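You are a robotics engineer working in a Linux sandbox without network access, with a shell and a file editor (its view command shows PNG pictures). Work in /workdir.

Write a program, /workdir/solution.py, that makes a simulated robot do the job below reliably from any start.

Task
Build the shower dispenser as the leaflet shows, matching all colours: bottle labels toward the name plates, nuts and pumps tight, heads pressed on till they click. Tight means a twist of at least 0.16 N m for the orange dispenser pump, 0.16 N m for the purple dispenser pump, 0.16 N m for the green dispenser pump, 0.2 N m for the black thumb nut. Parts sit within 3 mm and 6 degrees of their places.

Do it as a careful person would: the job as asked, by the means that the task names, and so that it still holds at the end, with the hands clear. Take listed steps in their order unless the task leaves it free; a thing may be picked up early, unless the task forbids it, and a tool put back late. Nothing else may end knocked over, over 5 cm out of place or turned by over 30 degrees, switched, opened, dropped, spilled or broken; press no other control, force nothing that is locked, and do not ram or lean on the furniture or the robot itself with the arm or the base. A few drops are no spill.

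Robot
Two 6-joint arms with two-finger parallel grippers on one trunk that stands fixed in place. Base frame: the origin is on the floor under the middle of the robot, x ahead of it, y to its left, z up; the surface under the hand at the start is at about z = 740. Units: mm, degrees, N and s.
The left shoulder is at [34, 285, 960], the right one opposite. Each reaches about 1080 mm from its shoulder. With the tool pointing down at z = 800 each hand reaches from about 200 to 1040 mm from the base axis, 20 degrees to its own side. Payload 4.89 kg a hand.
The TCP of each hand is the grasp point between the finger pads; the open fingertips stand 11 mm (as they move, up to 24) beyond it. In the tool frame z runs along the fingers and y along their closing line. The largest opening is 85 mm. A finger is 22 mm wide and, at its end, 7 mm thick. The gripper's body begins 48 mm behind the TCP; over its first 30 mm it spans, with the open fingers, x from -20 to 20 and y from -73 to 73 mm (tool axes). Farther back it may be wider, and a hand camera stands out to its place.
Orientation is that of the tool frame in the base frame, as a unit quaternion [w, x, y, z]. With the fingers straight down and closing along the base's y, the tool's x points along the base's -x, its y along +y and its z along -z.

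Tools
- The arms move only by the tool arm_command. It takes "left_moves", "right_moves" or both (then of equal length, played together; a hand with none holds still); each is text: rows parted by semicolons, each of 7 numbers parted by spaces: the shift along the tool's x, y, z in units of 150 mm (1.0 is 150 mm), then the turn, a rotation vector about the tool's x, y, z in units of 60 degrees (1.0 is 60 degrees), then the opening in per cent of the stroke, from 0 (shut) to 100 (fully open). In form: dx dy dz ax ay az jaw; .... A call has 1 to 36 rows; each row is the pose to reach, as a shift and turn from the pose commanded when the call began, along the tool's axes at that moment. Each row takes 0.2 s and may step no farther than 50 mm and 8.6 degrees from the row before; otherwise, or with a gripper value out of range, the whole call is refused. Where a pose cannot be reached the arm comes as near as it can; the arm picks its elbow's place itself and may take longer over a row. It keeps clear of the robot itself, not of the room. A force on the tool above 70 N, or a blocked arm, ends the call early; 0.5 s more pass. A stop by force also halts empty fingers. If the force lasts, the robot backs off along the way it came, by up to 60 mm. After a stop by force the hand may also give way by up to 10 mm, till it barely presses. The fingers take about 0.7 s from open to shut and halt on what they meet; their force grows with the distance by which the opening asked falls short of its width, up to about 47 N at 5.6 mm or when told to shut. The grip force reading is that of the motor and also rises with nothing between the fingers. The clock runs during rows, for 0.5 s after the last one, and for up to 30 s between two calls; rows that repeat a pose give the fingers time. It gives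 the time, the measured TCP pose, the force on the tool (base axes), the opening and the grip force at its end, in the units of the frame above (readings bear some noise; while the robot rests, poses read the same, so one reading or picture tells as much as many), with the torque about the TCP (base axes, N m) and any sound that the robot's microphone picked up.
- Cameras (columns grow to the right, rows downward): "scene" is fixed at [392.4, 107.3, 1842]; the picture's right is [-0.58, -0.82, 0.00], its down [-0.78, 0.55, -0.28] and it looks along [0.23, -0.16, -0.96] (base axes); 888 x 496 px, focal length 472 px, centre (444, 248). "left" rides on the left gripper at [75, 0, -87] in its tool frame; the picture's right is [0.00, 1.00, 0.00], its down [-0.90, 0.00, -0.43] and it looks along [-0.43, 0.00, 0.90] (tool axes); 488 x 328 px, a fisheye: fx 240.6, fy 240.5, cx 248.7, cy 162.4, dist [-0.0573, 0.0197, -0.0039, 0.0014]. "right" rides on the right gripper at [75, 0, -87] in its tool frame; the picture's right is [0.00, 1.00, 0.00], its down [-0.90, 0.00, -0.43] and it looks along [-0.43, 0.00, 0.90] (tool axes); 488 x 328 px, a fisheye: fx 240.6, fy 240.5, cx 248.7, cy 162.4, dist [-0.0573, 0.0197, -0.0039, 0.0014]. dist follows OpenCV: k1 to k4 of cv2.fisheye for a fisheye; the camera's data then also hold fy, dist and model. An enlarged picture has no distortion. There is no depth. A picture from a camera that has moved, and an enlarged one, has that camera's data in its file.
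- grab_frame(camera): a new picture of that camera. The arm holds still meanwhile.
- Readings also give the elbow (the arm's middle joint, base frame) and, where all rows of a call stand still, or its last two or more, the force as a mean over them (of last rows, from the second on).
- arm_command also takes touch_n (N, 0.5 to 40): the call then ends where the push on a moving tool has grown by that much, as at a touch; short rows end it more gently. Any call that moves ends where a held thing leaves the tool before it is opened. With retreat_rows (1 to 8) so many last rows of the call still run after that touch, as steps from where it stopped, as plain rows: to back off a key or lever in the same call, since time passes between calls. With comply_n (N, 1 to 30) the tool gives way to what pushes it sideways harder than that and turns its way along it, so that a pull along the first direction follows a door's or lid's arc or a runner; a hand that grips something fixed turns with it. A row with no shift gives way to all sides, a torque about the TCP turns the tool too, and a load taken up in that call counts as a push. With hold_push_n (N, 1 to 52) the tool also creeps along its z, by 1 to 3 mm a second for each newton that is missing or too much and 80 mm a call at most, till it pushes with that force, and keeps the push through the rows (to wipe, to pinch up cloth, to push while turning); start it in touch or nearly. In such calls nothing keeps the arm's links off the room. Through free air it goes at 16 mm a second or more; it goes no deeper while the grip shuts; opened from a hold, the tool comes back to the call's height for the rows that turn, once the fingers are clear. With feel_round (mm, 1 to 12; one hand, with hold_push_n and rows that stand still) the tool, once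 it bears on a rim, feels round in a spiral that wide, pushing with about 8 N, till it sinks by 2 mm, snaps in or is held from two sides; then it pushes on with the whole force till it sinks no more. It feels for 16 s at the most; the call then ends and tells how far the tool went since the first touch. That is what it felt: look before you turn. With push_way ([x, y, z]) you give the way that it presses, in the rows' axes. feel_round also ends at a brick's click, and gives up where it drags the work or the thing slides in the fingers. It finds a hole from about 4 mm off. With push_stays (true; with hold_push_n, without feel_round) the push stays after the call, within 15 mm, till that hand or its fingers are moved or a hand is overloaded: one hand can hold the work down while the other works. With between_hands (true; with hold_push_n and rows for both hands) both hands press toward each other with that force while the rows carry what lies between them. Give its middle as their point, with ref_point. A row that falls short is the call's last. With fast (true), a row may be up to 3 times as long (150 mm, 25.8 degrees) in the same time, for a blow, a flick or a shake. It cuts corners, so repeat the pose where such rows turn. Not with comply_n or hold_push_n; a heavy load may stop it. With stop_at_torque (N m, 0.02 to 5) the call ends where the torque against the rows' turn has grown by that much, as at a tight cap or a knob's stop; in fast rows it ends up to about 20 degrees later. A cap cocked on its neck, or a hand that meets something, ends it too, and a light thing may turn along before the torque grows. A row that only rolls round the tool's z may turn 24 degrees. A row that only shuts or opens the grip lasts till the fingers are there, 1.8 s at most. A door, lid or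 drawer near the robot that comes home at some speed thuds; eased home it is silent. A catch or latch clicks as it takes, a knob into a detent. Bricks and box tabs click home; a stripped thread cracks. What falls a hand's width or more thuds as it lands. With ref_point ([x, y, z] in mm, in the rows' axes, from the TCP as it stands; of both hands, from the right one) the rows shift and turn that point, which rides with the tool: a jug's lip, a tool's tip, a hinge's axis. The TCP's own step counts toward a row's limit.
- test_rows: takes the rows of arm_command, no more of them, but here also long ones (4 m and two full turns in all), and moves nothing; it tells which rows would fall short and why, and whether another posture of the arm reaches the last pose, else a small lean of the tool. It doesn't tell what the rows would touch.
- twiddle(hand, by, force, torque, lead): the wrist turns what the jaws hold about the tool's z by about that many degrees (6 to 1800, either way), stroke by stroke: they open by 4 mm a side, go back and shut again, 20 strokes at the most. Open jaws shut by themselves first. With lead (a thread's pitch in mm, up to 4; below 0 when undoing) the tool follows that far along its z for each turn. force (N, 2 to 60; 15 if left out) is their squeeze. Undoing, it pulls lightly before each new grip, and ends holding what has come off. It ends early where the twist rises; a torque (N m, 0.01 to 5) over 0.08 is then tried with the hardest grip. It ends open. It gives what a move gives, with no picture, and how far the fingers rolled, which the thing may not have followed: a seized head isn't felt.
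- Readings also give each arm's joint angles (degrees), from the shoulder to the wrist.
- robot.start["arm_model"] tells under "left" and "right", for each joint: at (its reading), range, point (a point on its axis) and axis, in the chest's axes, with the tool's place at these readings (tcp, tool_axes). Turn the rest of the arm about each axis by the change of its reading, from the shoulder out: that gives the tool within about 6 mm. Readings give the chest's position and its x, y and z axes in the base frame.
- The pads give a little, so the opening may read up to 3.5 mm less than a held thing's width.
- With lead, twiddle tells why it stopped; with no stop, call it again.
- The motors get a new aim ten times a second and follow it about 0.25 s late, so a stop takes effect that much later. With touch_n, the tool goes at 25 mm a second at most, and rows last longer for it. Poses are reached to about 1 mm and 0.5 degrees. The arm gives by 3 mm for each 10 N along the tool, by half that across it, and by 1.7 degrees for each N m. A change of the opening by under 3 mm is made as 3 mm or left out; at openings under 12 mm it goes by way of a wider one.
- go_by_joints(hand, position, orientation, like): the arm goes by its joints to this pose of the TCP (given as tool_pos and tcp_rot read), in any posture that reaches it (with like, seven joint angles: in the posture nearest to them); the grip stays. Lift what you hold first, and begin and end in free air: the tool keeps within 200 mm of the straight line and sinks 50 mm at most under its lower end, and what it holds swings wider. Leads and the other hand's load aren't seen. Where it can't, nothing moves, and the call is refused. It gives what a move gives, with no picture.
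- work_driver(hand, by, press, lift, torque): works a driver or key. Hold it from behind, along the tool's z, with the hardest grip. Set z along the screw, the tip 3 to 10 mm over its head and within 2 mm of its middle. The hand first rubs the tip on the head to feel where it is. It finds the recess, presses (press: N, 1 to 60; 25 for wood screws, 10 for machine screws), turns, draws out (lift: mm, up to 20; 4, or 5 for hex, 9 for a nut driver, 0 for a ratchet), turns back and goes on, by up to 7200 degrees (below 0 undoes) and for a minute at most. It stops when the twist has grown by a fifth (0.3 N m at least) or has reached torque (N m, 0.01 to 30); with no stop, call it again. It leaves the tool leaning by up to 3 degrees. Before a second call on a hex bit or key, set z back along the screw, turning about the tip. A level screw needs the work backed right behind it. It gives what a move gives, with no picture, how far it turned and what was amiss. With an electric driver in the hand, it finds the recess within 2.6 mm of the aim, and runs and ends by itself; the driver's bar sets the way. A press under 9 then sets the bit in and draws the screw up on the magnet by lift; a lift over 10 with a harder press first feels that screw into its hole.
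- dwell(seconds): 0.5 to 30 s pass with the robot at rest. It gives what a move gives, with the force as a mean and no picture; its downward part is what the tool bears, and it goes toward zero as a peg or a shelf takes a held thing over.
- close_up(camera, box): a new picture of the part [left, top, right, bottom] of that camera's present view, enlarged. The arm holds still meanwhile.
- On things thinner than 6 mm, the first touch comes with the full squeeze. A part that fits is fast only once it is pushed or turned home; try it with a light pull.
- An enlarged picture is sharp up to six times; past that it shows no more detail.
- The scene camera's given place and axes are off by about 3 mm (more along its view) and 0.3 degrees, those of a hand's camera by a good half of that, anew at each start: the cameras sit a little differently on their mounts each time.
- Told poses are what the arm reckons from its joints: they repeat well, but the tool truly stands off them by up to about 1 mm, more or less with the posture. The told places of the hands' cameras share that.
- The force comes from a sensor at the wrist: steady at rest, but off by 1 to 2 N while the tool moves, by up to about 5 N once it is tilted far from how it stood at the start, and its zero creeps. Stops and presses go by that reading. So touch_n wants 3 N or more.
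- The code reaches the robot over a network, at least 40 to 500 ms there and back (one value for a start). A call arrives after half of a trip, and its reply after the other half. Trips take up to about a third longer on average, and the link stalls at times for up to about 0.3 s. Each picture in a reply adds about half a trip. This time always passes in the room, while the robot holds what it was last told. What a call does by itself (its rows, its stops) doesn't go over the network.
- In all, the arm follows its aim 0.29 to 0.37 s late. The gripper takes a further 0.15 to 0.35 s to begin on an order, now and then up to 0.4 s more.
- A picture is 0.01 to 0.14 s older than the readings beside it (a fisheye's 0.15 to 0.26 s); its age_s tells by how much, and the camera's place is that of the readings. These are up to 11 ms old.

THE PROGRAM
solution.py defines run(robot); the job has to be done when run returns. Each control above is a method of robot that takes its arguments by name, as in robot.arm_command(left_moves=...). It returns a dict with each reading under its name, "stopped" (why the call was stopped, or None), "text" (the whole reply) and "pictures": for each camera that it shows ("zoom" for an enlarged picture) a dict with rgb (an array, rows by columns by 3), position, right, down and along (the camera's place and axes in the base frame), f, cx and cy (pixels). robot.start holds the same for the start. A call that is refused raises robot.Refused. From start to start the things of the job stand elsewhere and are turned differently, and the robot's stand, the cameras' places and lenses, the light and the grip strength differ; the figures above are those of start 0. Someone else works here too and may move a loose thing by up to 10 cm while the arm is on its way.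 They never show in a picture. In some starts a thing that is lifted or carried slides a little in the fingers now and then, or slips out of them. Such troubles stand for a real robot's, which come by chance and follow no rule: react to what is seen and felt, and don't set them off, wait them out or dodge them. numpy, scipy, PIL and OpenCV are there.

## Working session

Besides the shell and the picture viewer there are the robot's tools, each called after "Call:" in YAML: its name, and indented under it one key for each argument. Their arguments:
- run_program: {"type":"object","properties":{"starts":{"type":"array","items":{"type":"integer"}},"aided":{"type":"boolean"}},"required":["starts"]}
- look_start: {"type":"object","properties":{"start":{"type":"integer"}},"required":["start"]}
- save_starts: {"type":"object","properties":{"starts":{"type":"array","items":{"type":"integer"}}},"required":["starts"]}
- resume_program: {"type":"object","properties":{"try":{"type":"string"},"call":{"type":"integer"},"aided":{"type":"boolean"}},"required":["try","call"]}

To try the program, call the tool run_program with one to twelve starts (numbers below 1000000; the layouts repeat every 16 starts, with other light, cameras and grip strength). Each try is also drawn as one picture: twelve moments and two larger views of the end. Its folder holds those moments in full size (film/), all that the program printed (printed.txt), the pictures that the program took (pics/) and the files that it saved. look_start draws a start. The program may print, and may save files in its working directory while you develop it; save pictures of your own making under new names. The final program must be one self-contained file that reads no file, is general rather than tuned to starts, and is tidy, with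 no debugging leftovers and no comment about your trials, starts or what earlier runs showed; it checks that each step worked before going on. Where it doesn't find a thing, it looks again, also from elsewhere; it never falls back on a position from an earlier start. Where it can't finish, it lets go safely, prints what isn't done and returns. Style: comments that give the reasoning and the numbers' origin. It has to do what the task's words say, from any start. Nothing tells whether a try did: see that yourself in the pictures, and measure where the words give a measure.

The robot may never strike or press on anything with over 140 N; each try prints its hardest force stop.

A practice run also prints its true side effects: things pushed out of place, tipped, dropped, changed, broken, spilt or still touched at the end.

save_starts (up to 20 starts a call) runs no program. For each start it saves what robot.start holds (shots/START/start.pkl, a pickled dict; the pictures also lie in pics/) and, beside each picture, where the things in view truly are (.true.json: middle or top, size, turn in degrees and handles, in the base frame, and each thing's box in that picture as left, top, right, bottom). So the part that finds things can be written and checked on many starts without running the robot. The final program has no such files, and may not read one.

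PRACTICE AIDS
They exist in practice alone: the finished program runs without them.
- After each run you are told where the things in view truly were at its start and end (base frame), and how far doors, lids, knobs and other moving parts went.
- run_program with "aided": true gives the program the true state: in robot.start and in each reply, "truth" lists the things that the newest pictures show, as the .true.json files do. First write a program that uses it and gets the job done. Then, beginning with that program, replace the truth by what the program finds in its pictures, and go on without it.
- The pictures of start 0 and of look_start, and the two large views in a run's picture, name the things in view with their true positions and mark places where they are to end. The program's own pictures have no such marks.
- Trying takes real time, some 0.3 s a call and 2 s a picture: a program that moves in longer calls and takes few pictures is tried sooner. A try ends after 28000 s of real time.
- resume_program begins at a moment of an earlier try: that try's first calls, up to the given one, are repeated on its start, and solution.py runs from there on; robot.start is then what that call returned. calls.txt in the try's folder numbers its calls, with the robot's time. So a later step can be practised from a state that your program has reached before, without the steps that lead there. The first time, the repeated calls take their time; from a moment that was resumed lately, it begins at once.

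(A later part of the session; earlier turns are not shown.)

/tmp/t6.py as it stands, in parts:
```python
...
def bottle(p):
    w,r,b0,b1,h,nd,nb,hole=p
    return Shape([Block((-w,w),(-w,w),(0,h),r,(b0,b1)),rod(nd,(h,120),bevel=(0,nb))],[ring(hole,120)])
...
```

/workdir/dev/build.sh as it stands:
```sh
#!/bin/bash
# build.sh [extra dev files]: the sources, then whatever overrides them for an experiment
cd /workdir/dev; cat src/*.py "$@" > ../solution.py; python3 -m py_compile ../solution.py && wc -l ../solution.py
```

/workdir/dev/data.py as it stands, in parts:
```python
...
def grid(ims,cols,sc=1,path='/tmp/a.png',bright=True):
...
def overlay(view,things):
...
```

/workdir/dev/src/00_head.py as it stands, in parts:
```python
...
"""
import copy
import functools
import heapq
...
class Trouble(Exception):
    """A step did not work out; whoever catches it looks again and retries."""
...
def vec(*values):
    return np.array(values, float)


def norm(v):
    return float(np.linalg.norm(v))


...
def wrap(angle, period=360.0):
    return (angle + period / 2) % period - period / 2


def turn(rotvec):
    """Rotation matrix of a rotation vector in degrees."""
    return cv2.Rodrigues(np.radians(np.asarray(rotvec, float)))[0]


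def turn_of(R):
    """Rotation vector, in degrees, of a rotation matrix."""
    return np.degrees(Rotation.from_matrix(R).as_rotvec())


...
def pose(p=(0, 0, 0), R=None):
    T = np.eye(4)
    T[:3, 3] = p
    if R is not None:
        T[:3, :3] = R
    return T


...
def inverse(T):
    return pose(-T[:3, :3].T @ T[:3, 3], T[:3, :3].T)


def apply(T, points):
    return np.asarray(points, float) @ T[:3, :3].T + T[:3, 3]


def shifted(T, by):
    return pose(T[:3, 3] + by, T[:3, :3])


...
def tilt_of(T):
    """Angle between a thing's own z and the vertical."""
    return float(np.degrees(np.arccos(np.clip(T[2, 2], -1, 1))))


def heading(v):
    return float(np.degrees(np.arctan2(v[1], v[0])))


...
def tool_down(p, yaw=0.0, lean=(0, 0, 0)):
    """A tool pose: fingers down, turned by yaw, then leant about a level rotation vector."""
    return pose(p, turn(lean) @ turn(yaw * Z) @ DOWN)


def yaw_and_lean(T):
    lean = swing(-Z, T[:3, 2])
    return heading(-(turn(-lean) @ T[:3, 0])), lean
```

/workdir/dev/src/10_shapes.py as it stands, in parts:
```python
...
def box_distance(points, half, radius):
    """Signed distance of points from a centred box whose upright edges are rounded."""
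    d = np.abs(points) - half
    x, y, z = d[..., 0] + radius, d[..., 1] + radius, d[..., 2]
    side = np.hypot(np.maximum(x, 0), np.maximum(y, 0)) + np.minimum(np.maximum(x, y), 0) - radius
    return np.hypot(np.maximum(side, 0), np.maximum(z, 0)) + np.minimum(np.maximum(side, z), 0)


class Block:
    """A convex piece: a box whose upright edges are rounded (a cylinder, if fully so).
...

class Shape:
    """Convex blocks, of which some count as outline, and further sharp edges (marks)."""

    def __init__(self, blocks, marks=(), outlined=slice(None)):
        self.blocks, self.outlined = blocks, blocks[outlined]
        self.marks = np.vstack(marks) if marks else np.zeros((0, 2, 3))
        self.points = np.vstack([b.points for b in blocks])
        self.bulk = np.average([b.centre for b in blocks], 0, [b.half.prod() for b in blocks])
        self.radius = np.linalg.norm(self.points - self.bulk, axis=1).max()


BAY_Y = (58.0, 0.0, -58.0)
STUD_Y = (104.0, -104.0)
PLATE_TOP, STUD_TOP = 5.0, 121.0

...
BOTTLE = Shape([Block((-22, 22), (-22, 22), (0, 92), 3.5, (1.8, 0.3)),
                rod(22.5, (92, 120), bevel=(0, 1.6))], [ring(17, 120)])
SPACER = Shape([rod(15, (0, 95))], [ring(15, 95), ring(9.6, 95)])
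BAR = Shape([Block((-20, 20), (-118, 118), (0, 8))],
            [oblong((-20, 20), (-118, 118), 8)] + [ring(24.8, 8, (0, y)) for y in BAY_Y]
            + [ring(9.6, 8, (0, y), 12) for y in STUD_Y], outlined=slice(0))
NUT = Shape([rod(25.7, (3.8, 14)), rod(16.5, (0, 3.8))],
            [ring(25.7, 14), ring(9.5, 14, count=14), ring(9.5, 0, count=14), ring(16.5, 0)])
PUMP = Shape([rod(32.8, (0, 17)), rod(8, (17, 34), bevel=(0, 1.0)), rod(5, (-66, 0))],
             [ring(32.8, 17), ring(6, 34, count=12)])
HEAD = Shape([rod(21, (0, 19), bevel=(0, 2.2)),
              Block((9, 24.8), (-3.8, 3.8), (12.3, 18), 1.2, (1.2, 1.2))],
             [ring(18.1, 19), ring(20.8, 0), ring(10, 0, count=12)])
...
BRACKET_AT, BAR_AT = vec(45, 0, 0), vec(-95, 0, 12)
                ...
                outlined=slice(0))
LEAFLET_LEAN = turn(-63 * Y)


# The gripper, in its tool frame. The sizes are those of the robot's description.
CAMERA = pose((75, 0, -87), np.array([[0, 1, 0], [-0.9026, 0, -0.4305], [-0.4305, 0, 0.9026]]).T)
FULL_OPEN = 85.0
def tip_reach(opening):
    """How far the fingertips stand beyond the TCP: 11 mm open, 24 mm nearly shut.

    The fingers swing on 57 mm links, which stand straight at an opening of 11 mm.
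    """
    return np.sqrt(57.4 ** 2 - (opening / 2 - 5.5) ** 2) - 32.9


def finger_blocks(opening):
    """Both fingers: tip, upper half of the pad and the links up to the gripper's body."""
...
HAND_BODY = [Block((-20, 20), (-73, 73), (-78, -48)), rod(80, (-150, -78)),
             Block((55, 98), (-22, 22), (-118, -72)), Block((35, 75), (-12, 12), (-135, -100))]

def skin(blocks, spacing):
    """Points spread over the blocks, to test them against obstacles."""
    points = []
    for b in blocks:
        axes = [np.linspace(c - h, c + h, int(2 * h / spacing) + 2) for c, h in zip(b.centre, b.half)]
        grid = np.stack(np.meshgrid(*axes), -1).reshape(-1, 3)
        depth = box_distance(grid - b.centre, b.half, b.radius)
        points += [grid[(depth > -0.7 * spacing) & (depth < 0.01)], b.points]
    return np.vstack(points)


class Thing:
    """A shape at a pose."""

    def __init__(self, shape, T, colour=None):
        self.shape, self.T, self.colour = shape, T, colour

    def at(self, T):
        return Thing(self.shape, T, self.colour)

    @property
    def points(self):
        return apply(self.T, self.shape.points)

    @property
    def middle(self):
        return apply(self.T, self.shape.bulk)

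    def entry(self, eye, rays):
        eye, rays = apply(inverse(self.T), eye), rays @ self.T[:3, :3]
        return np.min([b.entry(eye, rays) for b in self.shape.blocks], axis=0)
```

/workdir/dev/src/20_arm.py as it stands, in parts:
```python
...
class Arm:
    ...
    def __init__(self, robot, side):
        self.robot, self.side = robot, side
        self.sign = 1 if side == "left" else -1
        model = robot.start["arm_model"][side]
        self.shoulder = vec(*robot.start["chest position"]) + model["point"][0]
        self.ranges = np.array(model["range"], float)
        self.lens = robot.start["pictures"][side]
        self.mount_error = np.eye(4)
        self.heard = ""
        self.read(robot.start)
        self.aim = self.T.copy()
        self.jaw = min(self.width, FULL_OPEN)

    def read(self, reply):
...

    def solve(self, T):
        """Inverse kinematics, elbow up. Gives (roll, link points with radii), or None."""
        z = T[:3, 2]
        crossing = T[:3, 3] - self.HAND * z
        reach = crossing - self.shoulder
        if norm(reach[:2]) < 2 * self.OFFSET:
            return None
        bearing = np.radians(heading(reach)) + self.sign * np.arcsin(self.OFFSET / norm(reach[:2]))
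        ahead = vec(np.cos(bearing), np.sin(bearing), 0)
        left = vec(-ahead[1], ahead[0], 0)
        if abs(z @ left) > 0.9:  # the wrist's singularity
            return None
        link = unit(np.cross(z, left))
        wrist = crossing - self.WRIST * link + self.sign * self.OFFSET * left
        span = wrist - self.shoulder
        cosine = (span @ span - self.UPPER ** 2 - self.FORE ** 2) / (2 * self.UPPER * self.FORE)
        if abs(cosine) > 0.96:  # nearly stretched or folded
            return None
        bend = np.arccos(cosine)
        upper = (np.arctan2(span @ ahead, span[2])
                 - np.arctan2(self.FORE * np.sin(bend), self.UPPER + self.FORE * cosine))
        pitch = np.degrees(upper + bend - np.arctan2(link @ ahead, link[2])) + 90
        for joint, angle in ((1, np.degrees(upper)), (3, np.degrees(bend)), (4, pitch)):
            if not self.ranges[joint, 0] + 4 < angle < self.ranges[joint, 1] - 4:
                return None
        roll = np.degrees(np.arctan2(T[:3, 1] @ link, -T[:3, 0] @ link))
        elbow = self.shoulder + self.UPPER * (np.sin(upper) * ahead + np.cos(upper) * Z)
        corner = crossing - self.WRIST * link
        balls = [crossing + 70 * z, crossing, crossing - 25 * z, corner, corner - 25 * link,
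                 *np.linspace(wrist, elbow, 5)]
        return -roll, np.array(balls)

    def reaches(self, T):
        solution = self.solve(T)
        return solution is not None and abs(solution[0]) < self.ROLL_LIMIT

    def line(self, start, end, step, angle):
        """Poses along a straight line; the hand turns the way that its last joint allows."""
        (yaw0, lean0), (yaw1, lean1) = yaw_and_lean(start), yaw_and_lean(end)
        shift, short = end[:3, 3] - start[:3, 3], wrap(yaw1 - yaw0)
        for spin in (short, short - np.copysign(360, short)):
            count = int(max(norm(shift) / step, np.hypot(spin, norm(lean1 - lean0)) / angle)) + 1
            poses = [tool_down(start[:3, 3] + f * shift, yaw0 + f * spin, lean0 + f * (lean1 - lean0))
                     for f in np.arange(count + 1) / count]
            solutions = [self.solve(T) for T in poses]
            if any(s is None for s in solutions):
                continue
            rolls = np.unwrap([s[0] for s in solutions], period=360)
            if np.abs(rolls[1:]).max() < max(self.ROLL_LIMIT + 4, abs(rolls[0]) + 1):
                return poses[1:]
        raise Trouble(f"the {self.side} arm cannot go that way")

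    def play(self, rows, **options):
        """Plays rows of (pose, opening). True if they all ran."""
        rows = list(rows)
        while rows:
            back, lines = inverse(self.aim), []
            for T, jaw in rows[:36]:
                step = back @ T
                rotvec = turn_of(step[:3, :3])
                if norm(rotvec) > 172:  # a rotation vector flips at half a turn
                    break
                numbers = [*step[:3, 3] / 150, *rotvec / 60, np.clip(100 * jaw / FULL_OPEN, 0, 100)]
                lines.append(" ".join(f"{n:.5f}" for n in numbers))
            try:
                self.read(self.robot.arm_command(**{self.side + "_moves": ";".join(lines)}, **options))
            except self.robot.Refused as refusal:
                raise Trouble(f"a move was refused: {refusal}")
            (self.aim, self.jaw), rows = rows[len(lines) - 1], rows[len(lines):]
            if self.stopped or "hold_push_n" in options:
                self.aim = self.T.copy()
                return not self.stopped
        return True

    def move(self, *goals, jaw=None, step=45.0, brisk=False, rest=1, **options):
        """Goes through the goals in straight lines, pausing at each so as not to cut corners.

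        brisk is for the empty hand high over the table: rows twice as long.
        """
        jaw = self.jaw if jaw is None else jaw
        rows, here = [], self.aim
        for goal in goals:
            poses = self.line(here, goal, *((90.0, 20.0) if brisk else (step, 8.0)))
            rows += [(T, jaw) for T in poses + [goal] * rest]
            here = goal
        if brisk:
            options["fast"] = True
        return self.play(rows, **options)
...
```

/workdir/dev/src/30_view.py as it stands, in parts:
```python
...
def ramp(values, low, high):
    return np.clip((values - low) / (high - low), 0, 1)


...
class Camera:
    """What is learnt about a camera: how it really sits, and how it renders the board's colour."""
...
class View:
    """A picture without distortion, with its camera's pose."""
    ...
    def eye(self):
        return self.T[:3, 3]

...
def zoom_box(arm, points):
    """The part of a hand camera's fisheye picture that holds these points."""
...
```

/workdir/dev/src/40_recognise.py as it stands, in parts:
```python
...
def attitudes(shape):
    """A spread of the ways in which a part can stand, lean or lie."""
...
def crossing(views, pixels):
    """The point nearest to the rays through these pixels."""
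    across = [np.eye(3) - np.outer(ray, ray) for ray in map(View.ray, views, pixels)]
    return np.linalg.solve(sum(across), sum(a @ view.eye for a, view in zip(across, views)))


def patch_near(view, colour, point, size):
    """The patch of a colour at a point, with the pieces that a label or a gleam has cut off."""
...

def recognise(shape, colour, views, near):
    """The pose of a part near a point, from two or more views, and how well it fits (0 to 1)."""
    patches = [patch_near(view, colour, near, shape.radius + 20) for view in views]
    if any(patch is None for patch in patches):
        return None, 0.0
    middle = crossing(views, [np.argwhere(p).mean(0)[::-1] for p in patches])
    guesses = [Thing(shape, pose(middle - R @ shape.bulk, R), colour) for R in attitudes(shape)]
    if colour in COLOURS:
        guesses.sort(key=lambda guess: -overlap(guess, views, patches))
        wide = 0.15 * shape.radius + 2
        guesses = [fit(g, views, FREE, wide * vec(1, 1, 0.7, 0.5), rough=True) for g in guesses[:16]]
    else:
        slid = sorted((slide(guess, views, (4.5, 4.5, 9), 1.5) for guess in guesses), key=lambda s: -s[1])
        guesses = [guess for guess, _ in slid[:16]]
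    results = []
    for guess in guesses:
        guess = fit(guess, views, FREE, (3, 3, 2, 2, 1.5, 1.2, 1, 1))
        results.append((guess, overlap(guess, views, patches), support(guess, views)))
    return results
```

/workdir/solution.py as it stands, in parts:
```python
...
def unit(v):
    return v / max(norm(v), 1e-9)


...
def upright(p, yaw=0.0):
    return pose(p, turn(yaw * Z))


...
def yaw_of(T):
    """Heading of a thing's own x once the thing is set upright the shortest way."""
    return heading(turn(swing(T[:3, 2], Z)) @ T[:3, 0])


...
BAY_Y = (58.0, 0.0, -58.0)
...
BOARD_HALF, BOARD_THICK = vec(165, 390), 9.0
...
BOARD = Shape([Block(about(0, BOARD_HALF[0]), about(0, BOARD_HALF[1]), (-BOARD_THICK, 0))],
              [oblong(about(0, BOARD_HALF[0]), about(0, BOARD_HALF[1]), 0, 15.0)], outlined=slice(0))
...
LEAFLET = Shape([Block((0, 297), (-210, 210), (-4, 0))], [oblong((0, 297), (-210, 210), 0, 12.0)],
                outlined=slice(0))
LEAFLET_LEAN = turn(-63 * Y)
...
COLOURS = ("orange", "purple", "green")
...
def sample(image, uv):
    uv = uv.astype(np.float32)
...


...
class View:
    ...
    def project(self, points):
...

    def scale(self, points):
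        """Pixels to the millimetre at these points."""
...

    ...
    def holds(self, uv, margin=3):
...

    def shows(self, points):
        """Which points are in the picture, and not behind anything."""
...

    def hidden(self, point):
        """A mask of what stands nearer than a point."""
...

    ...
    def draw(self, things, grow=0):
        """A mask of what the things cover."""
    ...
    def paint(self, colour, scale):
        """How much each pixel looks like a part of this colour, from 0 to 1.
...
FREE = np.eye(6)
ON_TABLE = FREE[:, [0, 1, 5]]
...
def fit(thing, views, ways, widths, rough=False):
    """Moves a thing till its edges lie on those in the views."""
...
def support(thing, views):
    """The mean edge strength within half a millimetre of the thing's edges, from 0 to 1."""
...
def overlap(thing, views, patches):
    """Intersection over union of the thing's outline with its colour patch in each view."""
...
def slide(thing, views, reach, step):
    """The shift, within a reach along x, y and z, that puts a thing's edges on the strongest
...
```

```bash
cd /workdir/dev && python3 - <<'EOF'
p='src/20_arm.py'; s=open(p).read()
s=s.replace('''        self.mount_error = np.eye(4)
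        self.heard = ""
        self.read(robot.start)
        self.aim = self.T.copy()
''','''        self.camera = Camera()
        self.heard = ""
        self.read(robot.start)
''')
a=s.index('    def line(self')
s=s[:a]+'''    def line(self, start, end, step, angle):
        """Poses along a straight line, or None. The hand turns the way that its last joint allows."""
        (yaw0, lean0), (yaw1, lean1) = yaw_and_lean(start), yaw_and_lean(end)
        shift, short = end[:3, 3] - start[:3, 3], wrap(yaw1 - yaw0)
        for spin in (short, short - np.copysign(360, short)):
            count = int(max(norm(shift) / step, (abs(spin) + norm(lean1 - lean0)) / angle)) + 1
            poses = [tool_down(start[:3, 3] + f * shift, yaw0 + f * spin, lean0 + f * (lean1 - lean0))
                     for f in np.arange(count + 1) / count]
            solutions = [self.solve(T, spare=0.5) for T in poses]
            if all(solutions):
                rolls = np.unwrap([s[0] for s in solutions], period=360)
                if np.abs(rolls[1:]).max() < max(self.ROLL_LIMIT + 4, abs(rolls[0]) + 1):
                    return poses[1:]
        return None

    def call(self, control, **arguments):
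        try:
            self.read(getattr(self.robot, control)(**arguments))
        except self.robot.Refused as refusal:
            raise Trouble(f"{control} was refused: {refusal}")

    def play(self, poses, **options):
        """Plays rows through these poses. True if they all ran."""
        while poses:
            back, rows = inverse(self.T), []
            for T in poses[:36]:
                step = back @ T
                rotvec = turn_of(step[:3, :3])
                if norm(rotvec) > 170:  # a rotation vector flips at half a turn
                    break
                numbers = [*step[:3, 3] / 150, *rotvec / 60, 100 * self.jaw / FULL_OPEN]
                rows.append(" ".join(f"{n:.5f}" for n in numbers))
            self.call("arm_command", **{self.side + "_moves": ";".join(rows)}, **options)
            if self.stopped:
                return False
            poses = poses[len(rows):]
        return True

    def move(self, *goals, step=42.0, **options):
        """Goes through the goals in straight lines. True if nothing stopped it.

        The arm follows about 0.35 s late, so two rows of rest at each goal keep it from
        cutting the corner.
        """
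        poses, here = [], self.T
        for goal in goals:
            line = self.line(here, goal, step, 7.5)
            if line is None:
                raise Trouble(f"the {self.side} arm cannot go that way")
            poses, here = poses + line + [goal] * 2, goal
        return self.play(poses, **options)

    def go(self, *goals, **options):
        """A move through free air, which has to arrive."""
        if not self.move(*goals, **options):
            raise Trouble(f"the {self.side} arm was stopped: {self.stopped}")
        off = inverse(goals[-1]) @ self.T
        if norm(off[:3, 3]) > 5 or norm(turn_of(off[:3, :3])) > 3:
            raise Trouble(f"the {self.side} arm did not arrive")

    def set_jaw(self, opening):
        """A row that only works the grip lasts till the fingers are there."""
        self.jaw = min(opening, FULL_OPEN)
        self.play([self.T] * 2)

    def look(self, points):
        """An enlarged picture of these points by the hand's camera."""
        picture = self.robot.close_up(camera=self.side, box=zoom_box(self, points))["pictures"]["zoom"]
        return View(picture, self.camera, [Thing(Shape(finger_blocks(self.width) + HAND_BODY[:1]), self.T)])


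'''
s=s.replace('''    def solve(self, T):
        """Inverse kinematics, elbow up. Gives (roll, link points with radii), or None."""''','''    def solve(self, T, spare=1.0):
        """Inverse kinematics, elbow up. Gives the roll and points along the links, or None.

        Plans keep the full spare from the arm's limits, so that corrections find room.
        """''')
s=s.replace("abs(z @ left) > 0.9:","abs(z @ left) > 0.95 - 0.05 * spare:").replace("abs(cosine) > 0.96:","abs(cosine) > 1 - 0.05 * spare:").replace("self.ranges[joint, 0] + 4 < angle < self.ranges[joint, 1] - 4:","self.ranges[joint, 0] + 5 * spare < angle < self.ranges[joint, 1] - 5 * spare:")
open(p,'w').write(s)
EOF
cat > src/50_plan.py <<'EOF'
# ---------------------------------------------------------------------------------------------
# Planning grips and ways
# ---------------------------------------------------------------------------------------------

def cheapest(options, *stages, patience=60):
    """Best-first search over (cost, option) pairs.

    Each stage turns an option into further pairs, whose costs add up. Gives the cheapest option
    that passes all stages, or None; the last stage, the slow one, is tried only so often.
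    """
    order = itertools.count()
    heap = [(cost, next(order), 0, option) for cost, option in options]
    heapq.heapify(heap)
    while heap:
        cost, _, level, option = heapq.heappop(heap)
        if level == len(stages):
            return option
        patience -= level == len(stages) - 1
        if patience < 0:
            break
        for extra, refined in stages[level](option):
            heapq.heappush(heap, (cost + extra, next(order), level + 1, refined))
    return None


class Obstacles:
    """The blocks of many things, stacked so that all are tested at once."""

    def __init__(self, things):
        pairs = [(thing.T, block) for thing in things for block in thing.shape.blocks]
        self.R = np.array([T[:3, :3] for T, _ in pairs])
        self.centre = np.array([apply(T, block.centre) for T, block in pairs])
        self.half = np.array([block.half for _, block in pairs])
        self.radius = np.array([block.radius for _, block in pairs])
        self.extent = (np.abs(self.R) @ self.half[..., None])[..., 0]

    def gaps(self, points, horizon=35.0):
        """Each point's distance from the nearest block, up to the horizon."""
        near = np.all((self.centre + self.extent > points.min(0) - horizon)
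                      & (self.centre - self.extent < points.max(0) + horizon), axis=1)
        local = (points - self.centre[near, None]) @ self.R[near]
        return box_distance(local, self.half[near, None], self.radius[near, None]).min(0, initial=horizon)

    def hand_gap(self, T, opening):
        points, padding = hand_skin(round(opening))
        return (self.gaps(apply(T, points)) - padding).min()

    def arm_gap(self, arm, T):
        """The arm's joint housings are about 120 mm across."""
        solution = arm.solve(T, spare=0.5)
        return self.gaps(solution[1], 95.0).min() - 60 if solution else -np.inf


@functools.lru_cache(None)
def hand_skin(opening):
    """Points on the gripper, and how much each is padded for the coarser spacing farther back."""
    fingers = finger_blocks(opening)
    groups = [(skin(fingers[0::3], 6), 0), (skin(fingers[1::3], 8), 1),
              (skin(fingers[2::3], 12), 2), (skin(HAND_BODY, 18), 5)]
    return np.vstack([p for p, _ in groups]), np.concatenate([np.full(len(p), pad) for p, pad in groups])


def route(arm, obstacles, floor, start, end, opening, load=None):
    """A clear way, straight up, across and straight down, as (cost, its three corners) or None.

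    load holds points of what the hand carries, in the tool frame. The way across keeps 150 mm
    over the floor where the arm can: that clears a bottle which someone has put elsewhere.
    """
    body = hand_skin(round(opening))[0] if load is None else np.vstack([hand_skin(round(opening))[0], load])

    def gap(T, loaded):
        carried = obstacles.gaps(apply(T, load)).min() if loaded and load is not None else np.inf
        return min(obstacles.hand_gap(T, opening), obstacles.arm_gap(arm, T), carried)

    def rises(low, high):
        least = min(gap(low, False) - 0.5, 0.5)
        return all(gap(T, False) > least for T in np.linspace(low, high, int((high - low)[2, 3] / 15) + 2))

    best = None
    for level in (150, 170, 200, 240, 290, 130, 110, 85, 60):
        a, b = (shifted(T, max(0, floor + level - apply(T, body)[:, 2].min()) * Z) for T in (start, end))
        across = arm.reaches(b) and arm.solve(a, spare=0.7) and arm.line(a, b, 25, 12)
        if not across:
            continue
        least = min(gap(T, True) for T in [a] + across)
        cost = max(0, 25 - least) + 0.1 * max(0, 150 - level)
        if least > 10 and (best is None or cost < best[0]) and rises(start, a) and rises(end, b):
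            best = cost, (a, b, end)
            if least > 25:
                break
    return best


# Where the pads may bear on each part: the middle of a line along its axis, half of that line's
# length, the width there, the closing direction, how far that may be turned about the axis,
# and a cost. A bottle's flat faces square it to the hand, so they come before its neck.
# A head that lies on its side can only be taken between its back and the tip of its nozzle.
Pinch = collections.namedtuple("Pinch", "point span width across play cost")
PINCHES = {
    BOTTLE: [Pinch(vec(0, 0, 78), 12, 44, X, 0, 0), Pinch(vec(0, 0, 78), 12, 44, Y, 0, 0),
             Pinch(vec(0, 0, 109), 10, 22.5, X, 90, 12)],
    SPACER: [Pinch(vec(0, 0, 84), 10, 15, X, 90, 0)],
    BAR: [Pinch(vec(0, 0, 4), 4, 40, X, 0, 0)],
    NUT: [Pinch(vec(0, 0, 9), 5, 26, X, 90, 0)],
    PUMP: [Pinch(vec(0, 0, 9.5), 7, 33, X, 90, 0)],
    HEAD: [Pinch(vec(0, 0, 9.5), 7, 21, Y, 15, 0), Pinch(vec(7.1, 0, 15), 3, 35.3, X, 18, 25)],
}
# How low the fingertips may be on a part that is fitted, in its own frame. They clear the
# bottles' shoulders under the bar, and the bar under the nuts and pumps, by 3 mm and more.
LOWEST_TIP = {BAR: 0.5, PUMP: 3.5}

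# G is the tool's pose in the part's frame, up the part's direction that is to be on top when it
# is put down, and back how far the tool retreats along its z to get clear of the part.
Grip = collections.namedtuple("Grip", "G width up back")


def closing_directions(thing, pinch):
    """Directions, in the thing's frame, along which the pads may close on a pinch."""
    level = np.cross(thing.T[2, :3], Z) if tilt_of(thing.T) % 180 > 3 else pinch.across
    best = np.clip(wrap(heading(level) - heading(pinch.across), 180), -pinch.play, pinch.play)
    spins = {best, 0} | {a for a in best + np.arange(-165, 180, 15) if -pinch.play <= a <= pinch.play}
    return [(sign * turn(a * Z) @ pinch.across, a) for a in spins for sign in (1, -1)]


def grips(thing, obstacles, leans, to_side=False):
    """(cost, grip) pairs for a thing, with the tool at these angles to its axis.

    For each way to turn the tool, it is shifted till the pads cover most of the pinch while
    the fingertips stay off the table, here and where the thing is put down: upright, or on its
    side if so asked.
    """
    depth, aside = (a.ravel() for a in np.meshgrid((15, 11, 8, 6, 4.5, 3, 1.5, 0), (0, 3, -3, 6, -6, 9, -9)))
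    for pinch in PINCHES[thing.shape]:
        along = np.linspace(-pinch.span, pinch.span, 9)
        corners = np.array([(x, s * (pinch.width / 2 + y), 0) for x in (-11, 11) for y in (0, 14) for s in (1, -1)])
        for (closing, spin), lean in itertools.product(closing_directions(thing, pinch), leans):
            approach = turn(lean * closing) @ -Z
            R = np.array([np.cross(closing, approach), closing, approach]).T
            up = np.cross(closing, Z) * np.sign(-approach @ np.cross(closing, Z)) if to_side else Z
            steepness = np.degrees(np.arccos(np.clip([-approach @ thing.T[2, :3], -approach @ up], -1, 1)))
            if steepness.max() > (91 if thing.shape is BOTTLE else 68):
                continue
            tips = pinch.point + depth[:, None] * approach + aside[:, None] * R[:, 0]
            inside = np.minimum(depth[:, None] - along * approach[2], 11 - abs(along * R[2, 0] - aside[:, None]))
            cover = ramp(inside, 0, 4).mean(1)
            ends = tips[:, None] + corners @ R.T
            here = obstacles.gaps(apply(thing.T, ends).reshape(-1, 3)).reshape(len(tips), -1).min(1)
            sole = (thing.shape.points @ up).min() + 3
            there = 3 + (ends @ up).min(1) - (sole if to_side else LOWEST_TIP.get(thing.shape, sole))
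            spare = np.minimum(here, there)
            cost = (30 * (1 - cover) + 8 * np.maximum(3 - spare, 0) + 0.4 * abs(aside) - 0.1 * depth
                    + np.where((cover < 0.35) | (spare < 1.2), np.inf, 0))
            if np.isfinite(cost.min()):
                G = pose(tips[cost.argmin()] - tip_reach(pinch.width) * approach, R)
                local = apply(inverse(G), thing.shape.points)
                back = min(tip_reach(pinch.width) - local[:, 2].min() + 15, 75)
                skew = 0.2 * abs(spin) if pinch.play < 90 else 0
                yield (cost.min() + pinch.cost + skew + (steepness ** 2).sum() / 150 + 6 * (lean != 0),
                       Grip(G, pinch.width, up, back))


def backed_off(T, by):
    return shifted(T, -by * T[:3, 2])


# goal is the part's pose when it is let go, opening the one with which the fingers go round it.
Plan = collections.namedtuple("Plan", "arm thing grip opening goal")
LET_GO = 9.0  # how much wider than a part the fingers open to leave it


def plan_move(arms, ground, others, floor, options, goals):
    """The best way to move a thing, or None.

    options are (cost, (thing, grip)) pairs; goals gives (cost, pose) pairs for a grip.
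    Room to the side is worth a cost; the fingertips are meant to come close to the ground.
    """
    room, everything, ground = Obstacles(others), Obstacles(ground + others), Obstacles(ground)

    def crowding(arm, T, grip, opening):
        """The cost of gripping or letting go at T; infinite if the hand has no room."""
        ready = backed_off(T, grip.back)
        if not (arm.reaches(T) and arm.reaches(ready)):
            return np.inf
        stances = ((T, grip.width), (T, opening), ((T + ready) / 2, opening), (ready, opening))
        gap = min(room.hand_gap(*stance) for stance in stances)
        if min(gap, ground.hand_gap(T, grip.width), ground.hand_gap(T, opening),
               everything.arm_gap(arm, T), everything.arm_gap(arm, ready)) < 1:
            return np.inf
        return 3 * max(0, 9 - gap) + abs(arm.solve(T)[0]) / 30 + norm(T[:3, 3] - arm.shoulder) / 30

    def take(option):
        thing, grip = option
        T = thing.T @ grip.G
        if Obstacles([thing]).hand_gap(T, grip.width + 6) > 0:
            for arm in arms:
                cost, opening = min((crowding(arm, T, grip, grip.width + spare) + extra, grip.width + spare)
                                    for spare, extra in ((16, 0), (9, 8)))
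                if np.isfinite(cost):
                    yield cost, Plan(arm, thing, grip, opening, None)

    def put(plan):
        for cost, goal in goals(plan.grip):
            cost += crowding(plan.arm, goal @ plan.grip.G, plan.grip, plan.grip.width + LET_GO)
            if np.isfinite(cost):
                yield cost + norm(turn_of(goal[:3, :3] @ plan.thing.T[:3, :3].T)) / 40, plan._replace(goal=goal)

    def carry(plan):
        arm, thing, grip, opening, goal = plan
        load = apply(inverse(grip.G), thing.shape.skin)
        way = route(arm, everything, floor, thing.T @ grip.G, goal @ grip.G, grip.width, load)
        ready = backed_off(thing.T @ grip.G, grip.back)
        if way and route(arm, everything, floor, ready, ready, opening):
            yield way[0], plan

    return cheapest(options, take, put, carry, patience=150)


EOF
python3 - <<'EOF'
p='/workdir/dev/src/10_shapes.py'; s=open(p).read()
a=s.index('def skin('); b=s.index('class Thing')
sk=s[a:b]; s=s[:a]+s[b:]
sk=sk.replace("points += [grid[(depth > -0.7 * spacing) & (depth < 0.01)], b.points]","points.append(grid[(depth > -0.7 * spacing) & (depth < 0.01)])\n        if b.radius:\n            points.append(b.points[::2])")
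s=s.replace("class Shape:",sk+"class Shape:")
s=s.replace("""        self.radius = np.linalg.norm(self.points - self.bulk, axis=1).max()
""","""        self.radius = np.linalg.norm(self.points - self.bulk, axis=1).max()

    @functools.cached_property
    def skin(self):
        return skin(self.blocks, 12)
""")
open(p,'w').write(s)
p='/workdir/dev/src/00_head.py'; s=open(p).read()
s=s.replace("import copy\n","import collections\nimport copy\n")
open(p,'w').write(s)
EOF
./build.sh
```

```text
1090 ../solution.py
```

```bash
cd /workdir/dev && python3 - <<'EOF'
p='src/20_arm.py'; s=open(p).read()
a=s.index('    def play(self'); b=s.index('    def go(self')
s=s[:a]+'''    def play(self, rows, **options):
        """Plays rows of (pose, opening). True if they all ran."""
        while rows:
            back, lines = inverse(self.T), []
            for T, jaw in rows[:36]:
                step = back @ T
                rotvec = turn_of(step[:3, :3])
                if norm(rotvec) > 170:  # a rotation vector flips at half a turn
                    break
                numbers = [*step[:3, 3] / 150, *rotvec / 60, 100 * jaw / FULL_OPEN]
                lines.append(" ".join(f"{n:.5f}" for n in numbers))
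                self.jaw = jaw
            self.call("arm_command", **{self.side + "_moves": ";".join(lines)}, **options)
            if self.stopped:
                return False
            rows = rows[len(lines):]
        return True

    def move(self, *goals, step=42.0, opening=None, **options):
        """Goes through the goals in straight lines. True if nothing stopped it.

        The arm follows about 0.35 s late, so two rows of rest at each goal keep it from
        cutting the corner. A new opening is taken up after the first goal.
        """
        rows, here, jaw = [], self.T, self.jaw
        for goal in goals:
            line = self.line(here, goal, step, 7.5)
            if line is None:
                raise Trouble(f"the {self.side} arm cannot go that way")
            if goal is goals[-1] or not np.allclose(here, goal):
                rows += [(T, jaw) for T in line + [goal] * 2]
            here, jaw = goal, jaw if opening is None else opening
        return self.play(rows, **options)

'''+s[b:]
s=s.replace('''        self.jaw = min(opening, FULL_OPEN)
        self.play([self.T] * 2)
''','''        self.play([(self.T, min(opening, FULL_OPEN))] * 2)
''')
open(p,'w').write(s)

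p='src/40_recognise.py'; s=open(p).read()
a=s.index('def recognise')
s=s[:a]+'''CLOSING_IN = (3, 3, 2, 2, 1.5, 1.2, 1, 1)  # how far off, in mm, edges are sought in each round


def recognise(shape, colour, views, near):
    """The pose of a part near a point, from two or more views, or None."""
    patches = [patch_near(view, colour, near, shape.radius + 25) for view in views]
    if any(patch is None for patch in patches):
        return None
    middle = crossing(views, [np.argwhere(p).mean(0)[::-1] for p in patches])
    guesses = [Thing(shape, pose(middle - R @ shape.bulk, R), colour) for R in attitudes(shape)]
    if colour in COLOURS:
        guesses.sort(key=lambda guess: -overlap(guess, views, patches))
        wide = 0.15 * shape.radius + 2
        guesses = [fit(g, views, FREE, wide * vec(1, 1, 0.7, 0.5), rough=True) for g in guesses[:16]]
    else:  # a black part's patch takes in its shadow, so go by the edges alone
        slid = sorted((slide(guess, views, (4.5, 4.5, 9), 1.5) for guess in guesses), key=lambda s: -s[1])
        guesses = [guess for guess, _ in slid[:16]]
    guesses = [fit(guess, views, FREE, CLOSING_IN) for guess in guesses]
    best = max(guesses, key=lambda guess: support(guess, views) + 0.3 * overlap(guess, views, patches))
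    return best if support(best, views) > 0.45 and overlap(best, views, patches) > 0.55 else None


def paint_on(thing, view):
    """How much of the thing's colour shows where it should be; None if that place is hidden."""
    body = Thing(Shape(thing.shape.blocks[:1]), thing.T)
    drawn = view.draw([body])
    seen = drawn & ~view.hidden(thing.middle)
    if not view.holds(view.project(body.points)).all() or seen.sum() <= 0.5 * drawn.sum():
        return None
    return float(view.paint(thing.colour, float(view.scale(thing.middle)))[seen].mean())


def label_signs(bottle, views):
    """For each of a bottle's four sides, the jump in colour at the upper and lower edges of
    where a label would be (79 and 28 mm up); None for a side that is not in sight."""
    signs = []
    for quarter in range(4):
        side, jumps = bottle.T @ upright((0, 0, 0), 90 * quarter), []
        for view, (on, off) in itertools.product(views, ((75, 84), (33, 22))):
            on, off = (apply(side, [(22, y, z) for y in range(-14, 15, 2)]) for z in (on, off))
            seen = view.shows(on) & view.shows(off)
            if unit(view.eye - on[7]) @ side[:3, 0] > 0.2 and seen.sum() > 7:
                on, off = (sample(view.chroma, view.project(p[seen])[None])[0] for p in (on, off))
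                jumps.append(np.median(np.linalg.norm(on - off, axis=1)))
        signs.append(float(np.mean(jumps)) if len(jumps) > 1 else None)
    return signs


def plate_colours(bracket, view):
    """The colours of the name plates, bay by bay."""
    shares = {}
    for y, colour in itertools.product(BAY_Y, COLOURS):
        points = apply(bracket.T, [(-30, y + dy, z) for dy in range(-22, 23, 2) for z in (9, 11, 13, 15, 17)])
        shares[y, colour] = sample(view.paint(colour, 1.0), view.project(points)[None]).mean()
    return max(itertools.permutations(COLOURS), key=lambda order: sum(shares[key] for key in zip(BAY_Y, order)))


def find_board(view, level):
    """The board's pose, from a view of the whole table: the oblong of its size that is least
    red against what lies round it."""
    cell, best = 5.0, (-np.inf, None)
    x, y = np.meshgrid(np.arange(200, 1150, cell), np.arange(-800, 800, cell), indexing="ij")
    red = sample(view.chroma[..., 0], view.project(np.stack([x, y, np.full_like(x, level)], -1)))
    red = np.clip(red - np.median(red), -0.25, 0.1)
    offsets = np.stack(np.meshgrid(np.arange(-330, 331, cell), np.arange(-470, 471, cell), indexing="ij"), -1)
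    for yaw in range(-16, 17, 2):
        beyond = (np.abs(offsets @ turn(yaw * Z)[:2, :2]) - BOARD_HALF).max(2)
        outside, inside = (beyond > 0) & (beyond < 30), (beyond < 0) & (beyond > -30)
        score = cv2.filter2D(red, -1, (outside / outside.sum() - inside / inside.sum()).astype(np.float32))
        at = np.unravel_index(score.argmax(), score.shape)
        best = max(best, (score[at], upright((x[at], y[at], level), yaw)), key=lambda pair: pair[0])
    if best[0] < 0.03:
        return None
    return fit(Thing(BOARD, best[1]), [view], ON_TABLE, (12, 9, 6, 5)).T


def find_leaflet(view, board):
    """The leaflet that stands behind the board."""
    guesses = [Thing(LEAFLET, board @ upright((260, 0, -BOARD_THICK), yaw) @ pose(R=LEAFLET_LEAN))
               for yaw in range(-20, 21, 4)]
    return max((slide(guess, [view], (90, 180, 0), 6) for guess in guesses), key=lambda s: s[1])[0]


'''
open(p,'w').write(s)
EOF
./build.sh; cat > /tmp/t9.py <<'EOF'
import sys,time,json; sys.path.insert(0,'/workdir/dev')
from data import *; import solution as S
from solution import *
np.set_printoptions(precision=1,suppress=True,linewidth=200)
ims=[]
for s in range(16):
    st=pickle.load(open(f'/workdir/shots/{s}/start.pkl','rb')); t=json.load(open(f'/workdir/shots/{s}/pics/000_scene.true.json'))
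    if isinstance(t,dict): t=t['things']
    B=[x for x in t if 'board' in x['name']][0]['centre']
    v=View(st['pictures']['scene'],Camera()); t0=time.time()
    T=find_board(v,749); L=find_leaflet(v,T); L2=fit(L,[v],ON_TABLE,(10,8,6,5))
    print(s,T[:2,3]-B[:2],'%.1f'%yaw_of(T),'leaf',L.middle-T[:3,3],'%.0f'%heading(L.T[:3,0]),'%.2f'%support(L2,[v]),[(np.array(x['centre'])-T[:3,3],x['yaw'],x['size']) for x in t if 'leaf' in x['name']],'%.1f'%(time.time()-t0))
    ims.append(overlay(v,[Thing(BOARD,T),L]))
grid(ims[:12],3,.72,bright=False)
EOF
python3 /tmp/t9.py
```

```text
1156 ../solution.py
0 [ 6.4 79.8] -0.2 leaf [286.5  13.5 122.4] -8 0.63 [] 0.4
1 [ 1.7 -0.1] -0.1 leaf [311.2  -0.5 122.4] -0 0.54 [] 0.3
2 [9.3 1.4] -0.2 leaf [305.  -44.6 122.4] 4 0.72 [(array([312.7, -45.4, 124. ]), -86.0, [420.0, 193.0, 265.0])] 0.3
3 [-5.5  0.4] 0.0 leaf [275.2 -11.9 122.4] 0 0.63 [] 0.3
4 [ 5.2 -0.4] 0.4 leaf [309.6 -13.4 122.4] 12 0.47 [] 0.2
5 [-0.8 -1.5] -0.4 leaf [304.6 -52.8 122.4] 8 0.58 [] 0.3
6 [ -79.1 -570.4] -2.3 leaf [275.  141.9 122.4] 2 0.29 [] 0.3
7 [-3.2 -1.8] -0.5 leaf [293.1  68.1 122.4] 4 0.64 [] 0.3
8 [-5.9 14.1] -0.3 leaf [293.1 -81.  122.4] 4 0.60 [] 0.3
9 [-8.3  1.1] 0.1 leaf [316.5  32.7 122.4] -8 0.60 [] 0.3
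10 [-1.8  1.6] -0.0 leaf [299.  -35.  122.4] -4 0.59 [] 0.3
11 [ 2.  -0.7] -0.2 leaf [298.6   2.4 122.4] 8 0.65 [] 0.3
12 [-1.3  2.2] -0.2 leaf [275.2  52.6 122.4] -0 0.60 [] 0.3
13 [-34.2  -1.4] -6.2 leaf [357.6  22.1 122.4] 2 0.64 [] 0.4
14 [-3.7 -1.2] -0.1 leaf [323.2  11.2 122.4] -0 0.60 [] 0.3
15 [4.3 4.6] -0.2 leaf [311.2 -61.  122.4] -0 0.65 [] 0.3
```

View /tmp/a.png

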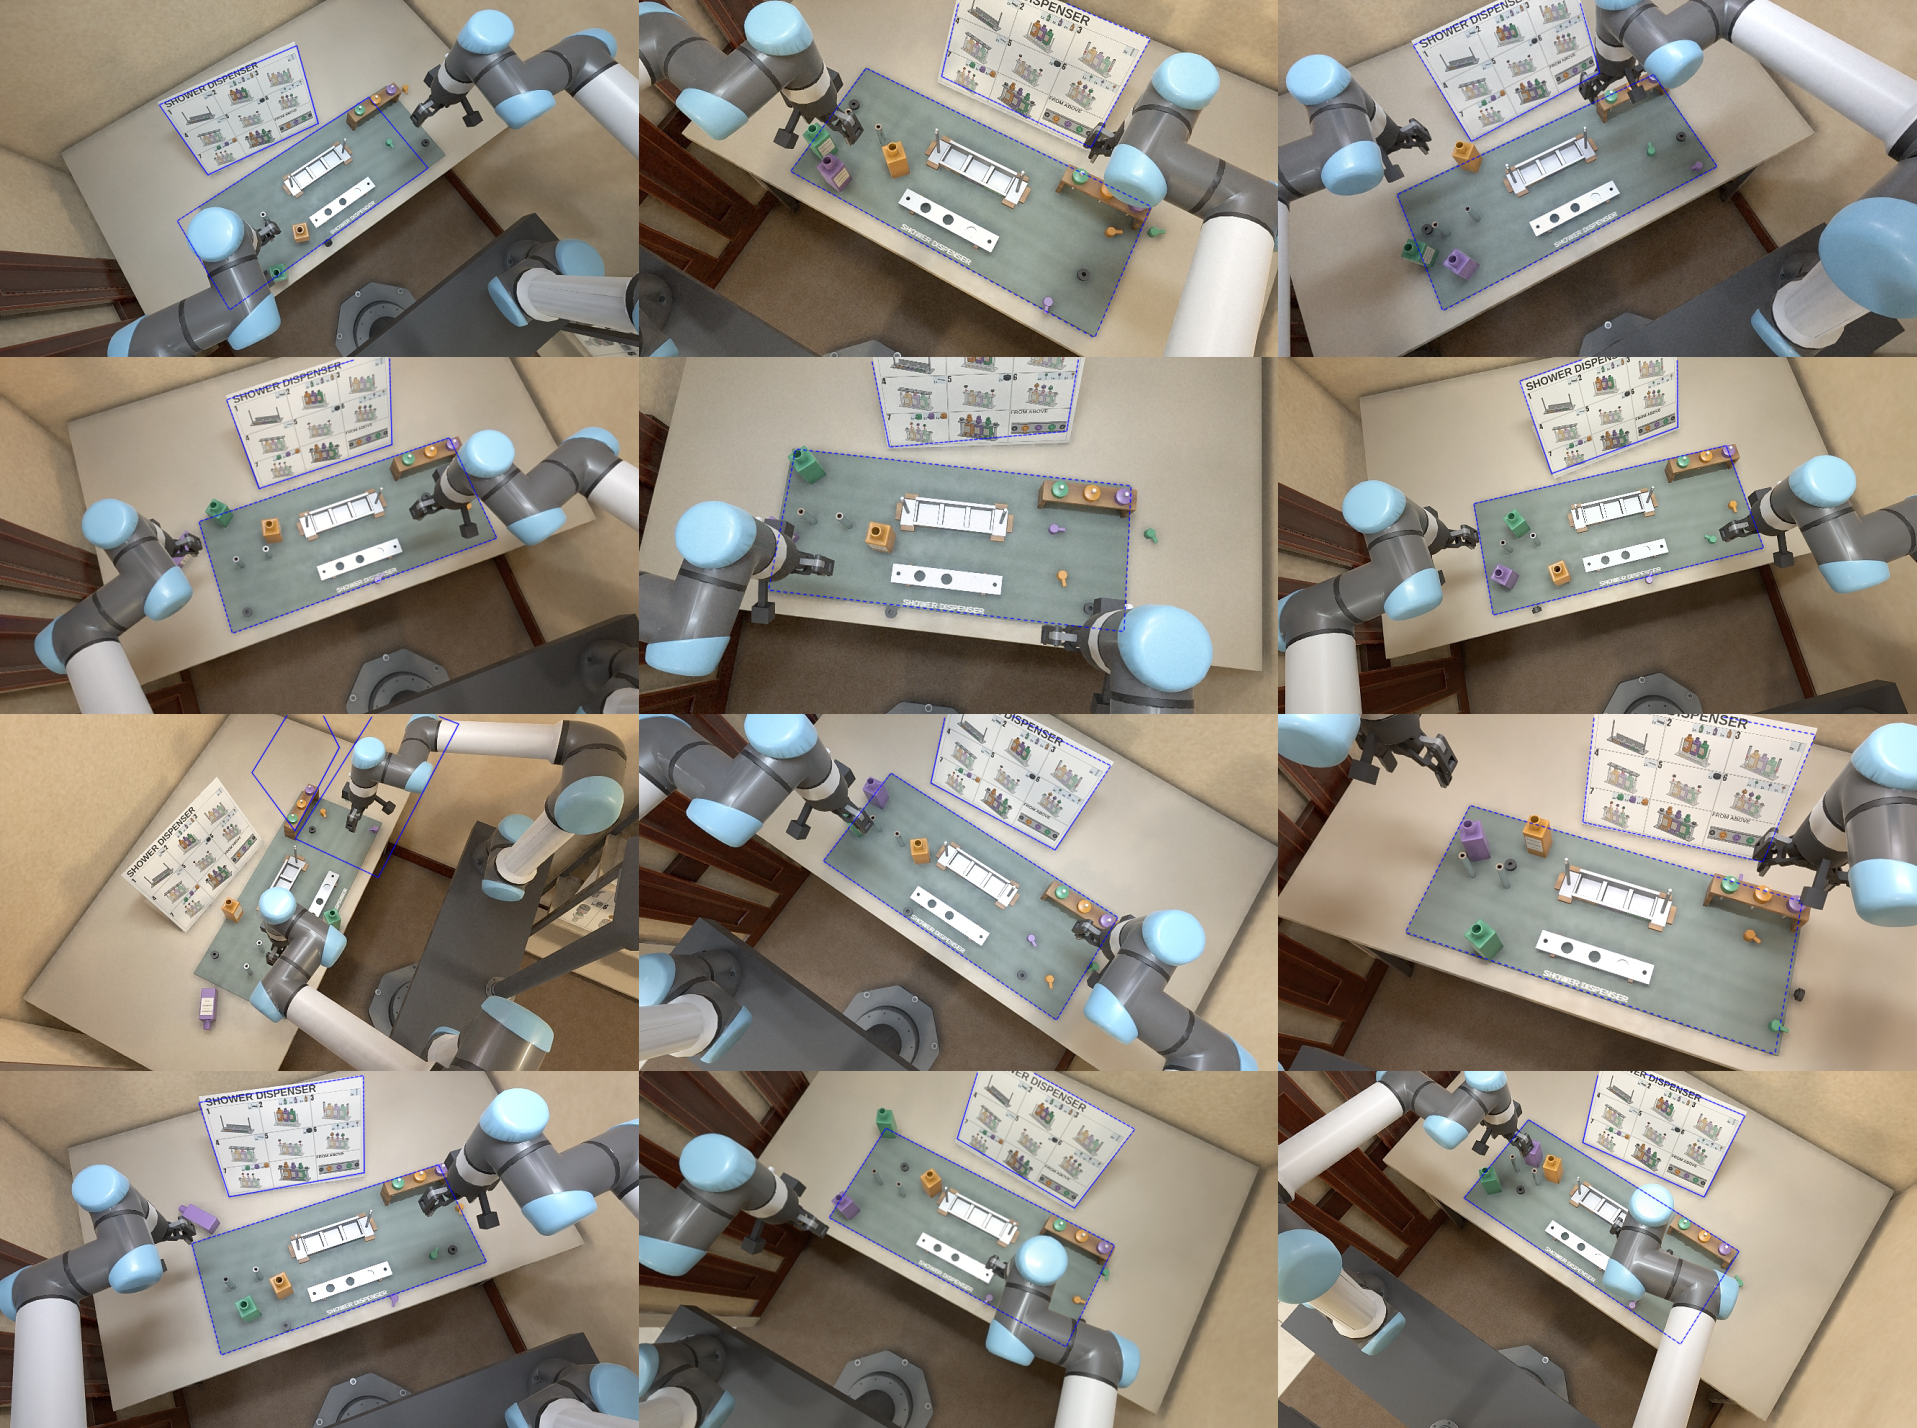

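```bash
cd /workdir/dev && python3 - <<'EOF'
p='src/40_recognise.py'; s=open(p).read()
a=s.index('def find_board'); 
s=s[:a]+'''def find_board(view, level):
    """The board's pose from a wide view, or None: an oblong of its size that is less red than
    the table round it, with the bright bar and bracket on it."""
    cell = 5.0
    x, y = np.meshgrid(np.arange(200, 1150, cell), np.arange(-800, 800, cell), indexing="ij")
    uv = view.project(np.stack([x, y, np.full_like(x, level)], -1))
    red, light = sample(view.chroma[..., 0], uv), sample(view.light, uv)
    red = np.clip(red - np.percentile(red, 60), -0.2, 0.0)
    light = np.clip(light - cv2.medianBlur((light * 40).astype(np.uint8), 31) / np.float32(40), 0.0, 0.4)
    offsets = np.stack(np.meshgrid(np.arange(-330, 331, cell), np.arange(-470, 471, cell), indexing="ij"), -1)

    def rise(image, yaw, middle, half):
        beyond = (np.abs(offsets @ turn(yaw * Z)[:2, :2] - middle[:2]) - half).max(2)
        outside, inside = (beyond > 0) & (beyond < 25), (beyond < 0) & (beyond > -25)
        return cv2.filter2D(image, -1, (inside / inside.sum() - outside / outside.sum()).astype(np.float32))

    yaws = range(-16, 17, 2)
    scores = np.array([0.2 * (rise(light, yaw, BAR_AT, (20, 118)) + rise(light, yaw, BRACKET_AT, (30, 118)))
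                       - rise(red, yaw, np.zeros(3), BOARD_HALF) for yaw in yaws])
    k, i, j = np.unravel_index(scores.argmax(), scores.shape)
    if scores.max() < 0.08:
        return None
    return fit(Thing(BOARD, upright((x[i, j], y[i, j], level), yaws[k])), [view], ON_TABLE, (12, 9, 6, 5)).T


def find_leaflet(view, board):
    """The room that the leaflet takes up, behind the board."""
    guesses = [Thing(LEAFLET, board @ upright((260, 0, -BOARD_THICK), yaw) @ pose(R=LEAFLET_LEAN))
               for yaw in range(-20, 21, 4)]
    card = max((slide(guess, [view], (90, 180, 0), 6) for guess in guesses), key=lambda s: s[1])[0]
    return Thing(LEAFLET_ROOM, card.T)


'''
open(p,'w').write(s)
p='src/10_shapes.py'; s=open(p).read()
s=s.replace("""LEAFLET_LEAN = turn(-63 * Y)
""","""LEAFLET_LEAN = turn(-63 * Y)
# The scene camera places it to about 15 mm.
LEAFLET_ROOM = Shape([Block((-20, 320), (-232, 232), (-60, 18))])
""")
open(p,'w').write(s)
s=open('/tmp/t9.py').read().replace("L2=fit(L,[v],ON_TABLE,(10,8,6,5))","L2=L").replace("""'%.2f'%support(L2,[v]),[(np.array(x['centre'])-T[:3,3],x['yaw'],x['size']) for x in t if 'leaf' in x['name']],""","")
open('/tmp/t9.py','w').write(s)
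EOF
./build.sh; sed -i 's/    if scores.max() < 0.08:/    print("%.3f"%scores.max(),end=" ")\n    if scores.max() < 0.0:/' ../solution.py;  python3 /tmp/t9.py
```

```text
1165 ../solution.py
0.221 0 [ 6.3 -2. ] -0.1 leaf [303.9  95.  115.1] -8 0.6
0.224 1 [ 1.7 -0.1] -0.1 leaf [328.8  -0.5 115.1] -0 0.5
0.217 2 [11.5  0.7] -0.6 leaf [310.6 -45.7 115.1] 3 0.5
0.230 3 [-5.5  0.4] 0.0 leaf [292.8 -11.9 115.1] 0 0.5
0.225 4 [ 5.2 -0.4] 0.4 leaf [326.8  -9.6 115.1] 12 0.4
0.233 5 [-0.8 -1.5] -0.4 leaf [322.  -50.5 115.1] 8 0.5
0.167 6 [7.8 3.3] -0.1 leaf [321.9  59.1 115.1] -8 0.5
0.237 7 [-3.2 -1.8] -0.5 leaf [310.6  69.1 115.1] 4 0.5
0.226 8 [-5.9 13.8] -0.3 leaf [310.6 -80.  115.1] 4 0.5
0.242 9 [-8.3  1.1] 0.1 leaf [334.   30.3 115.1] -8 0.5
0.214 10 [-1.8  1.7] -0.0 leaf [316.6 -36.2 115.1] -4 0.5
0.172 11 [ 2.  -0.7] -0.2 leaf [316.    4.8 115.1] 8 0.5
0.207 12 [-1.3  2.2] -0.2 leaf [292.8  52.5 115.1] -0 0.5
0.136 13 [-0.2  3.8] 0.1 leaf [340.8  18.4 115.1] 0 0.5
0.230 14 [-3.7 -1.1] -0.1 leaf [340.8  11.2 115.1] -0 0.5
0.218 15 [5.4 4.6] -0.4 leaf [340.8 -62.2 115.1] -0 0.5
```

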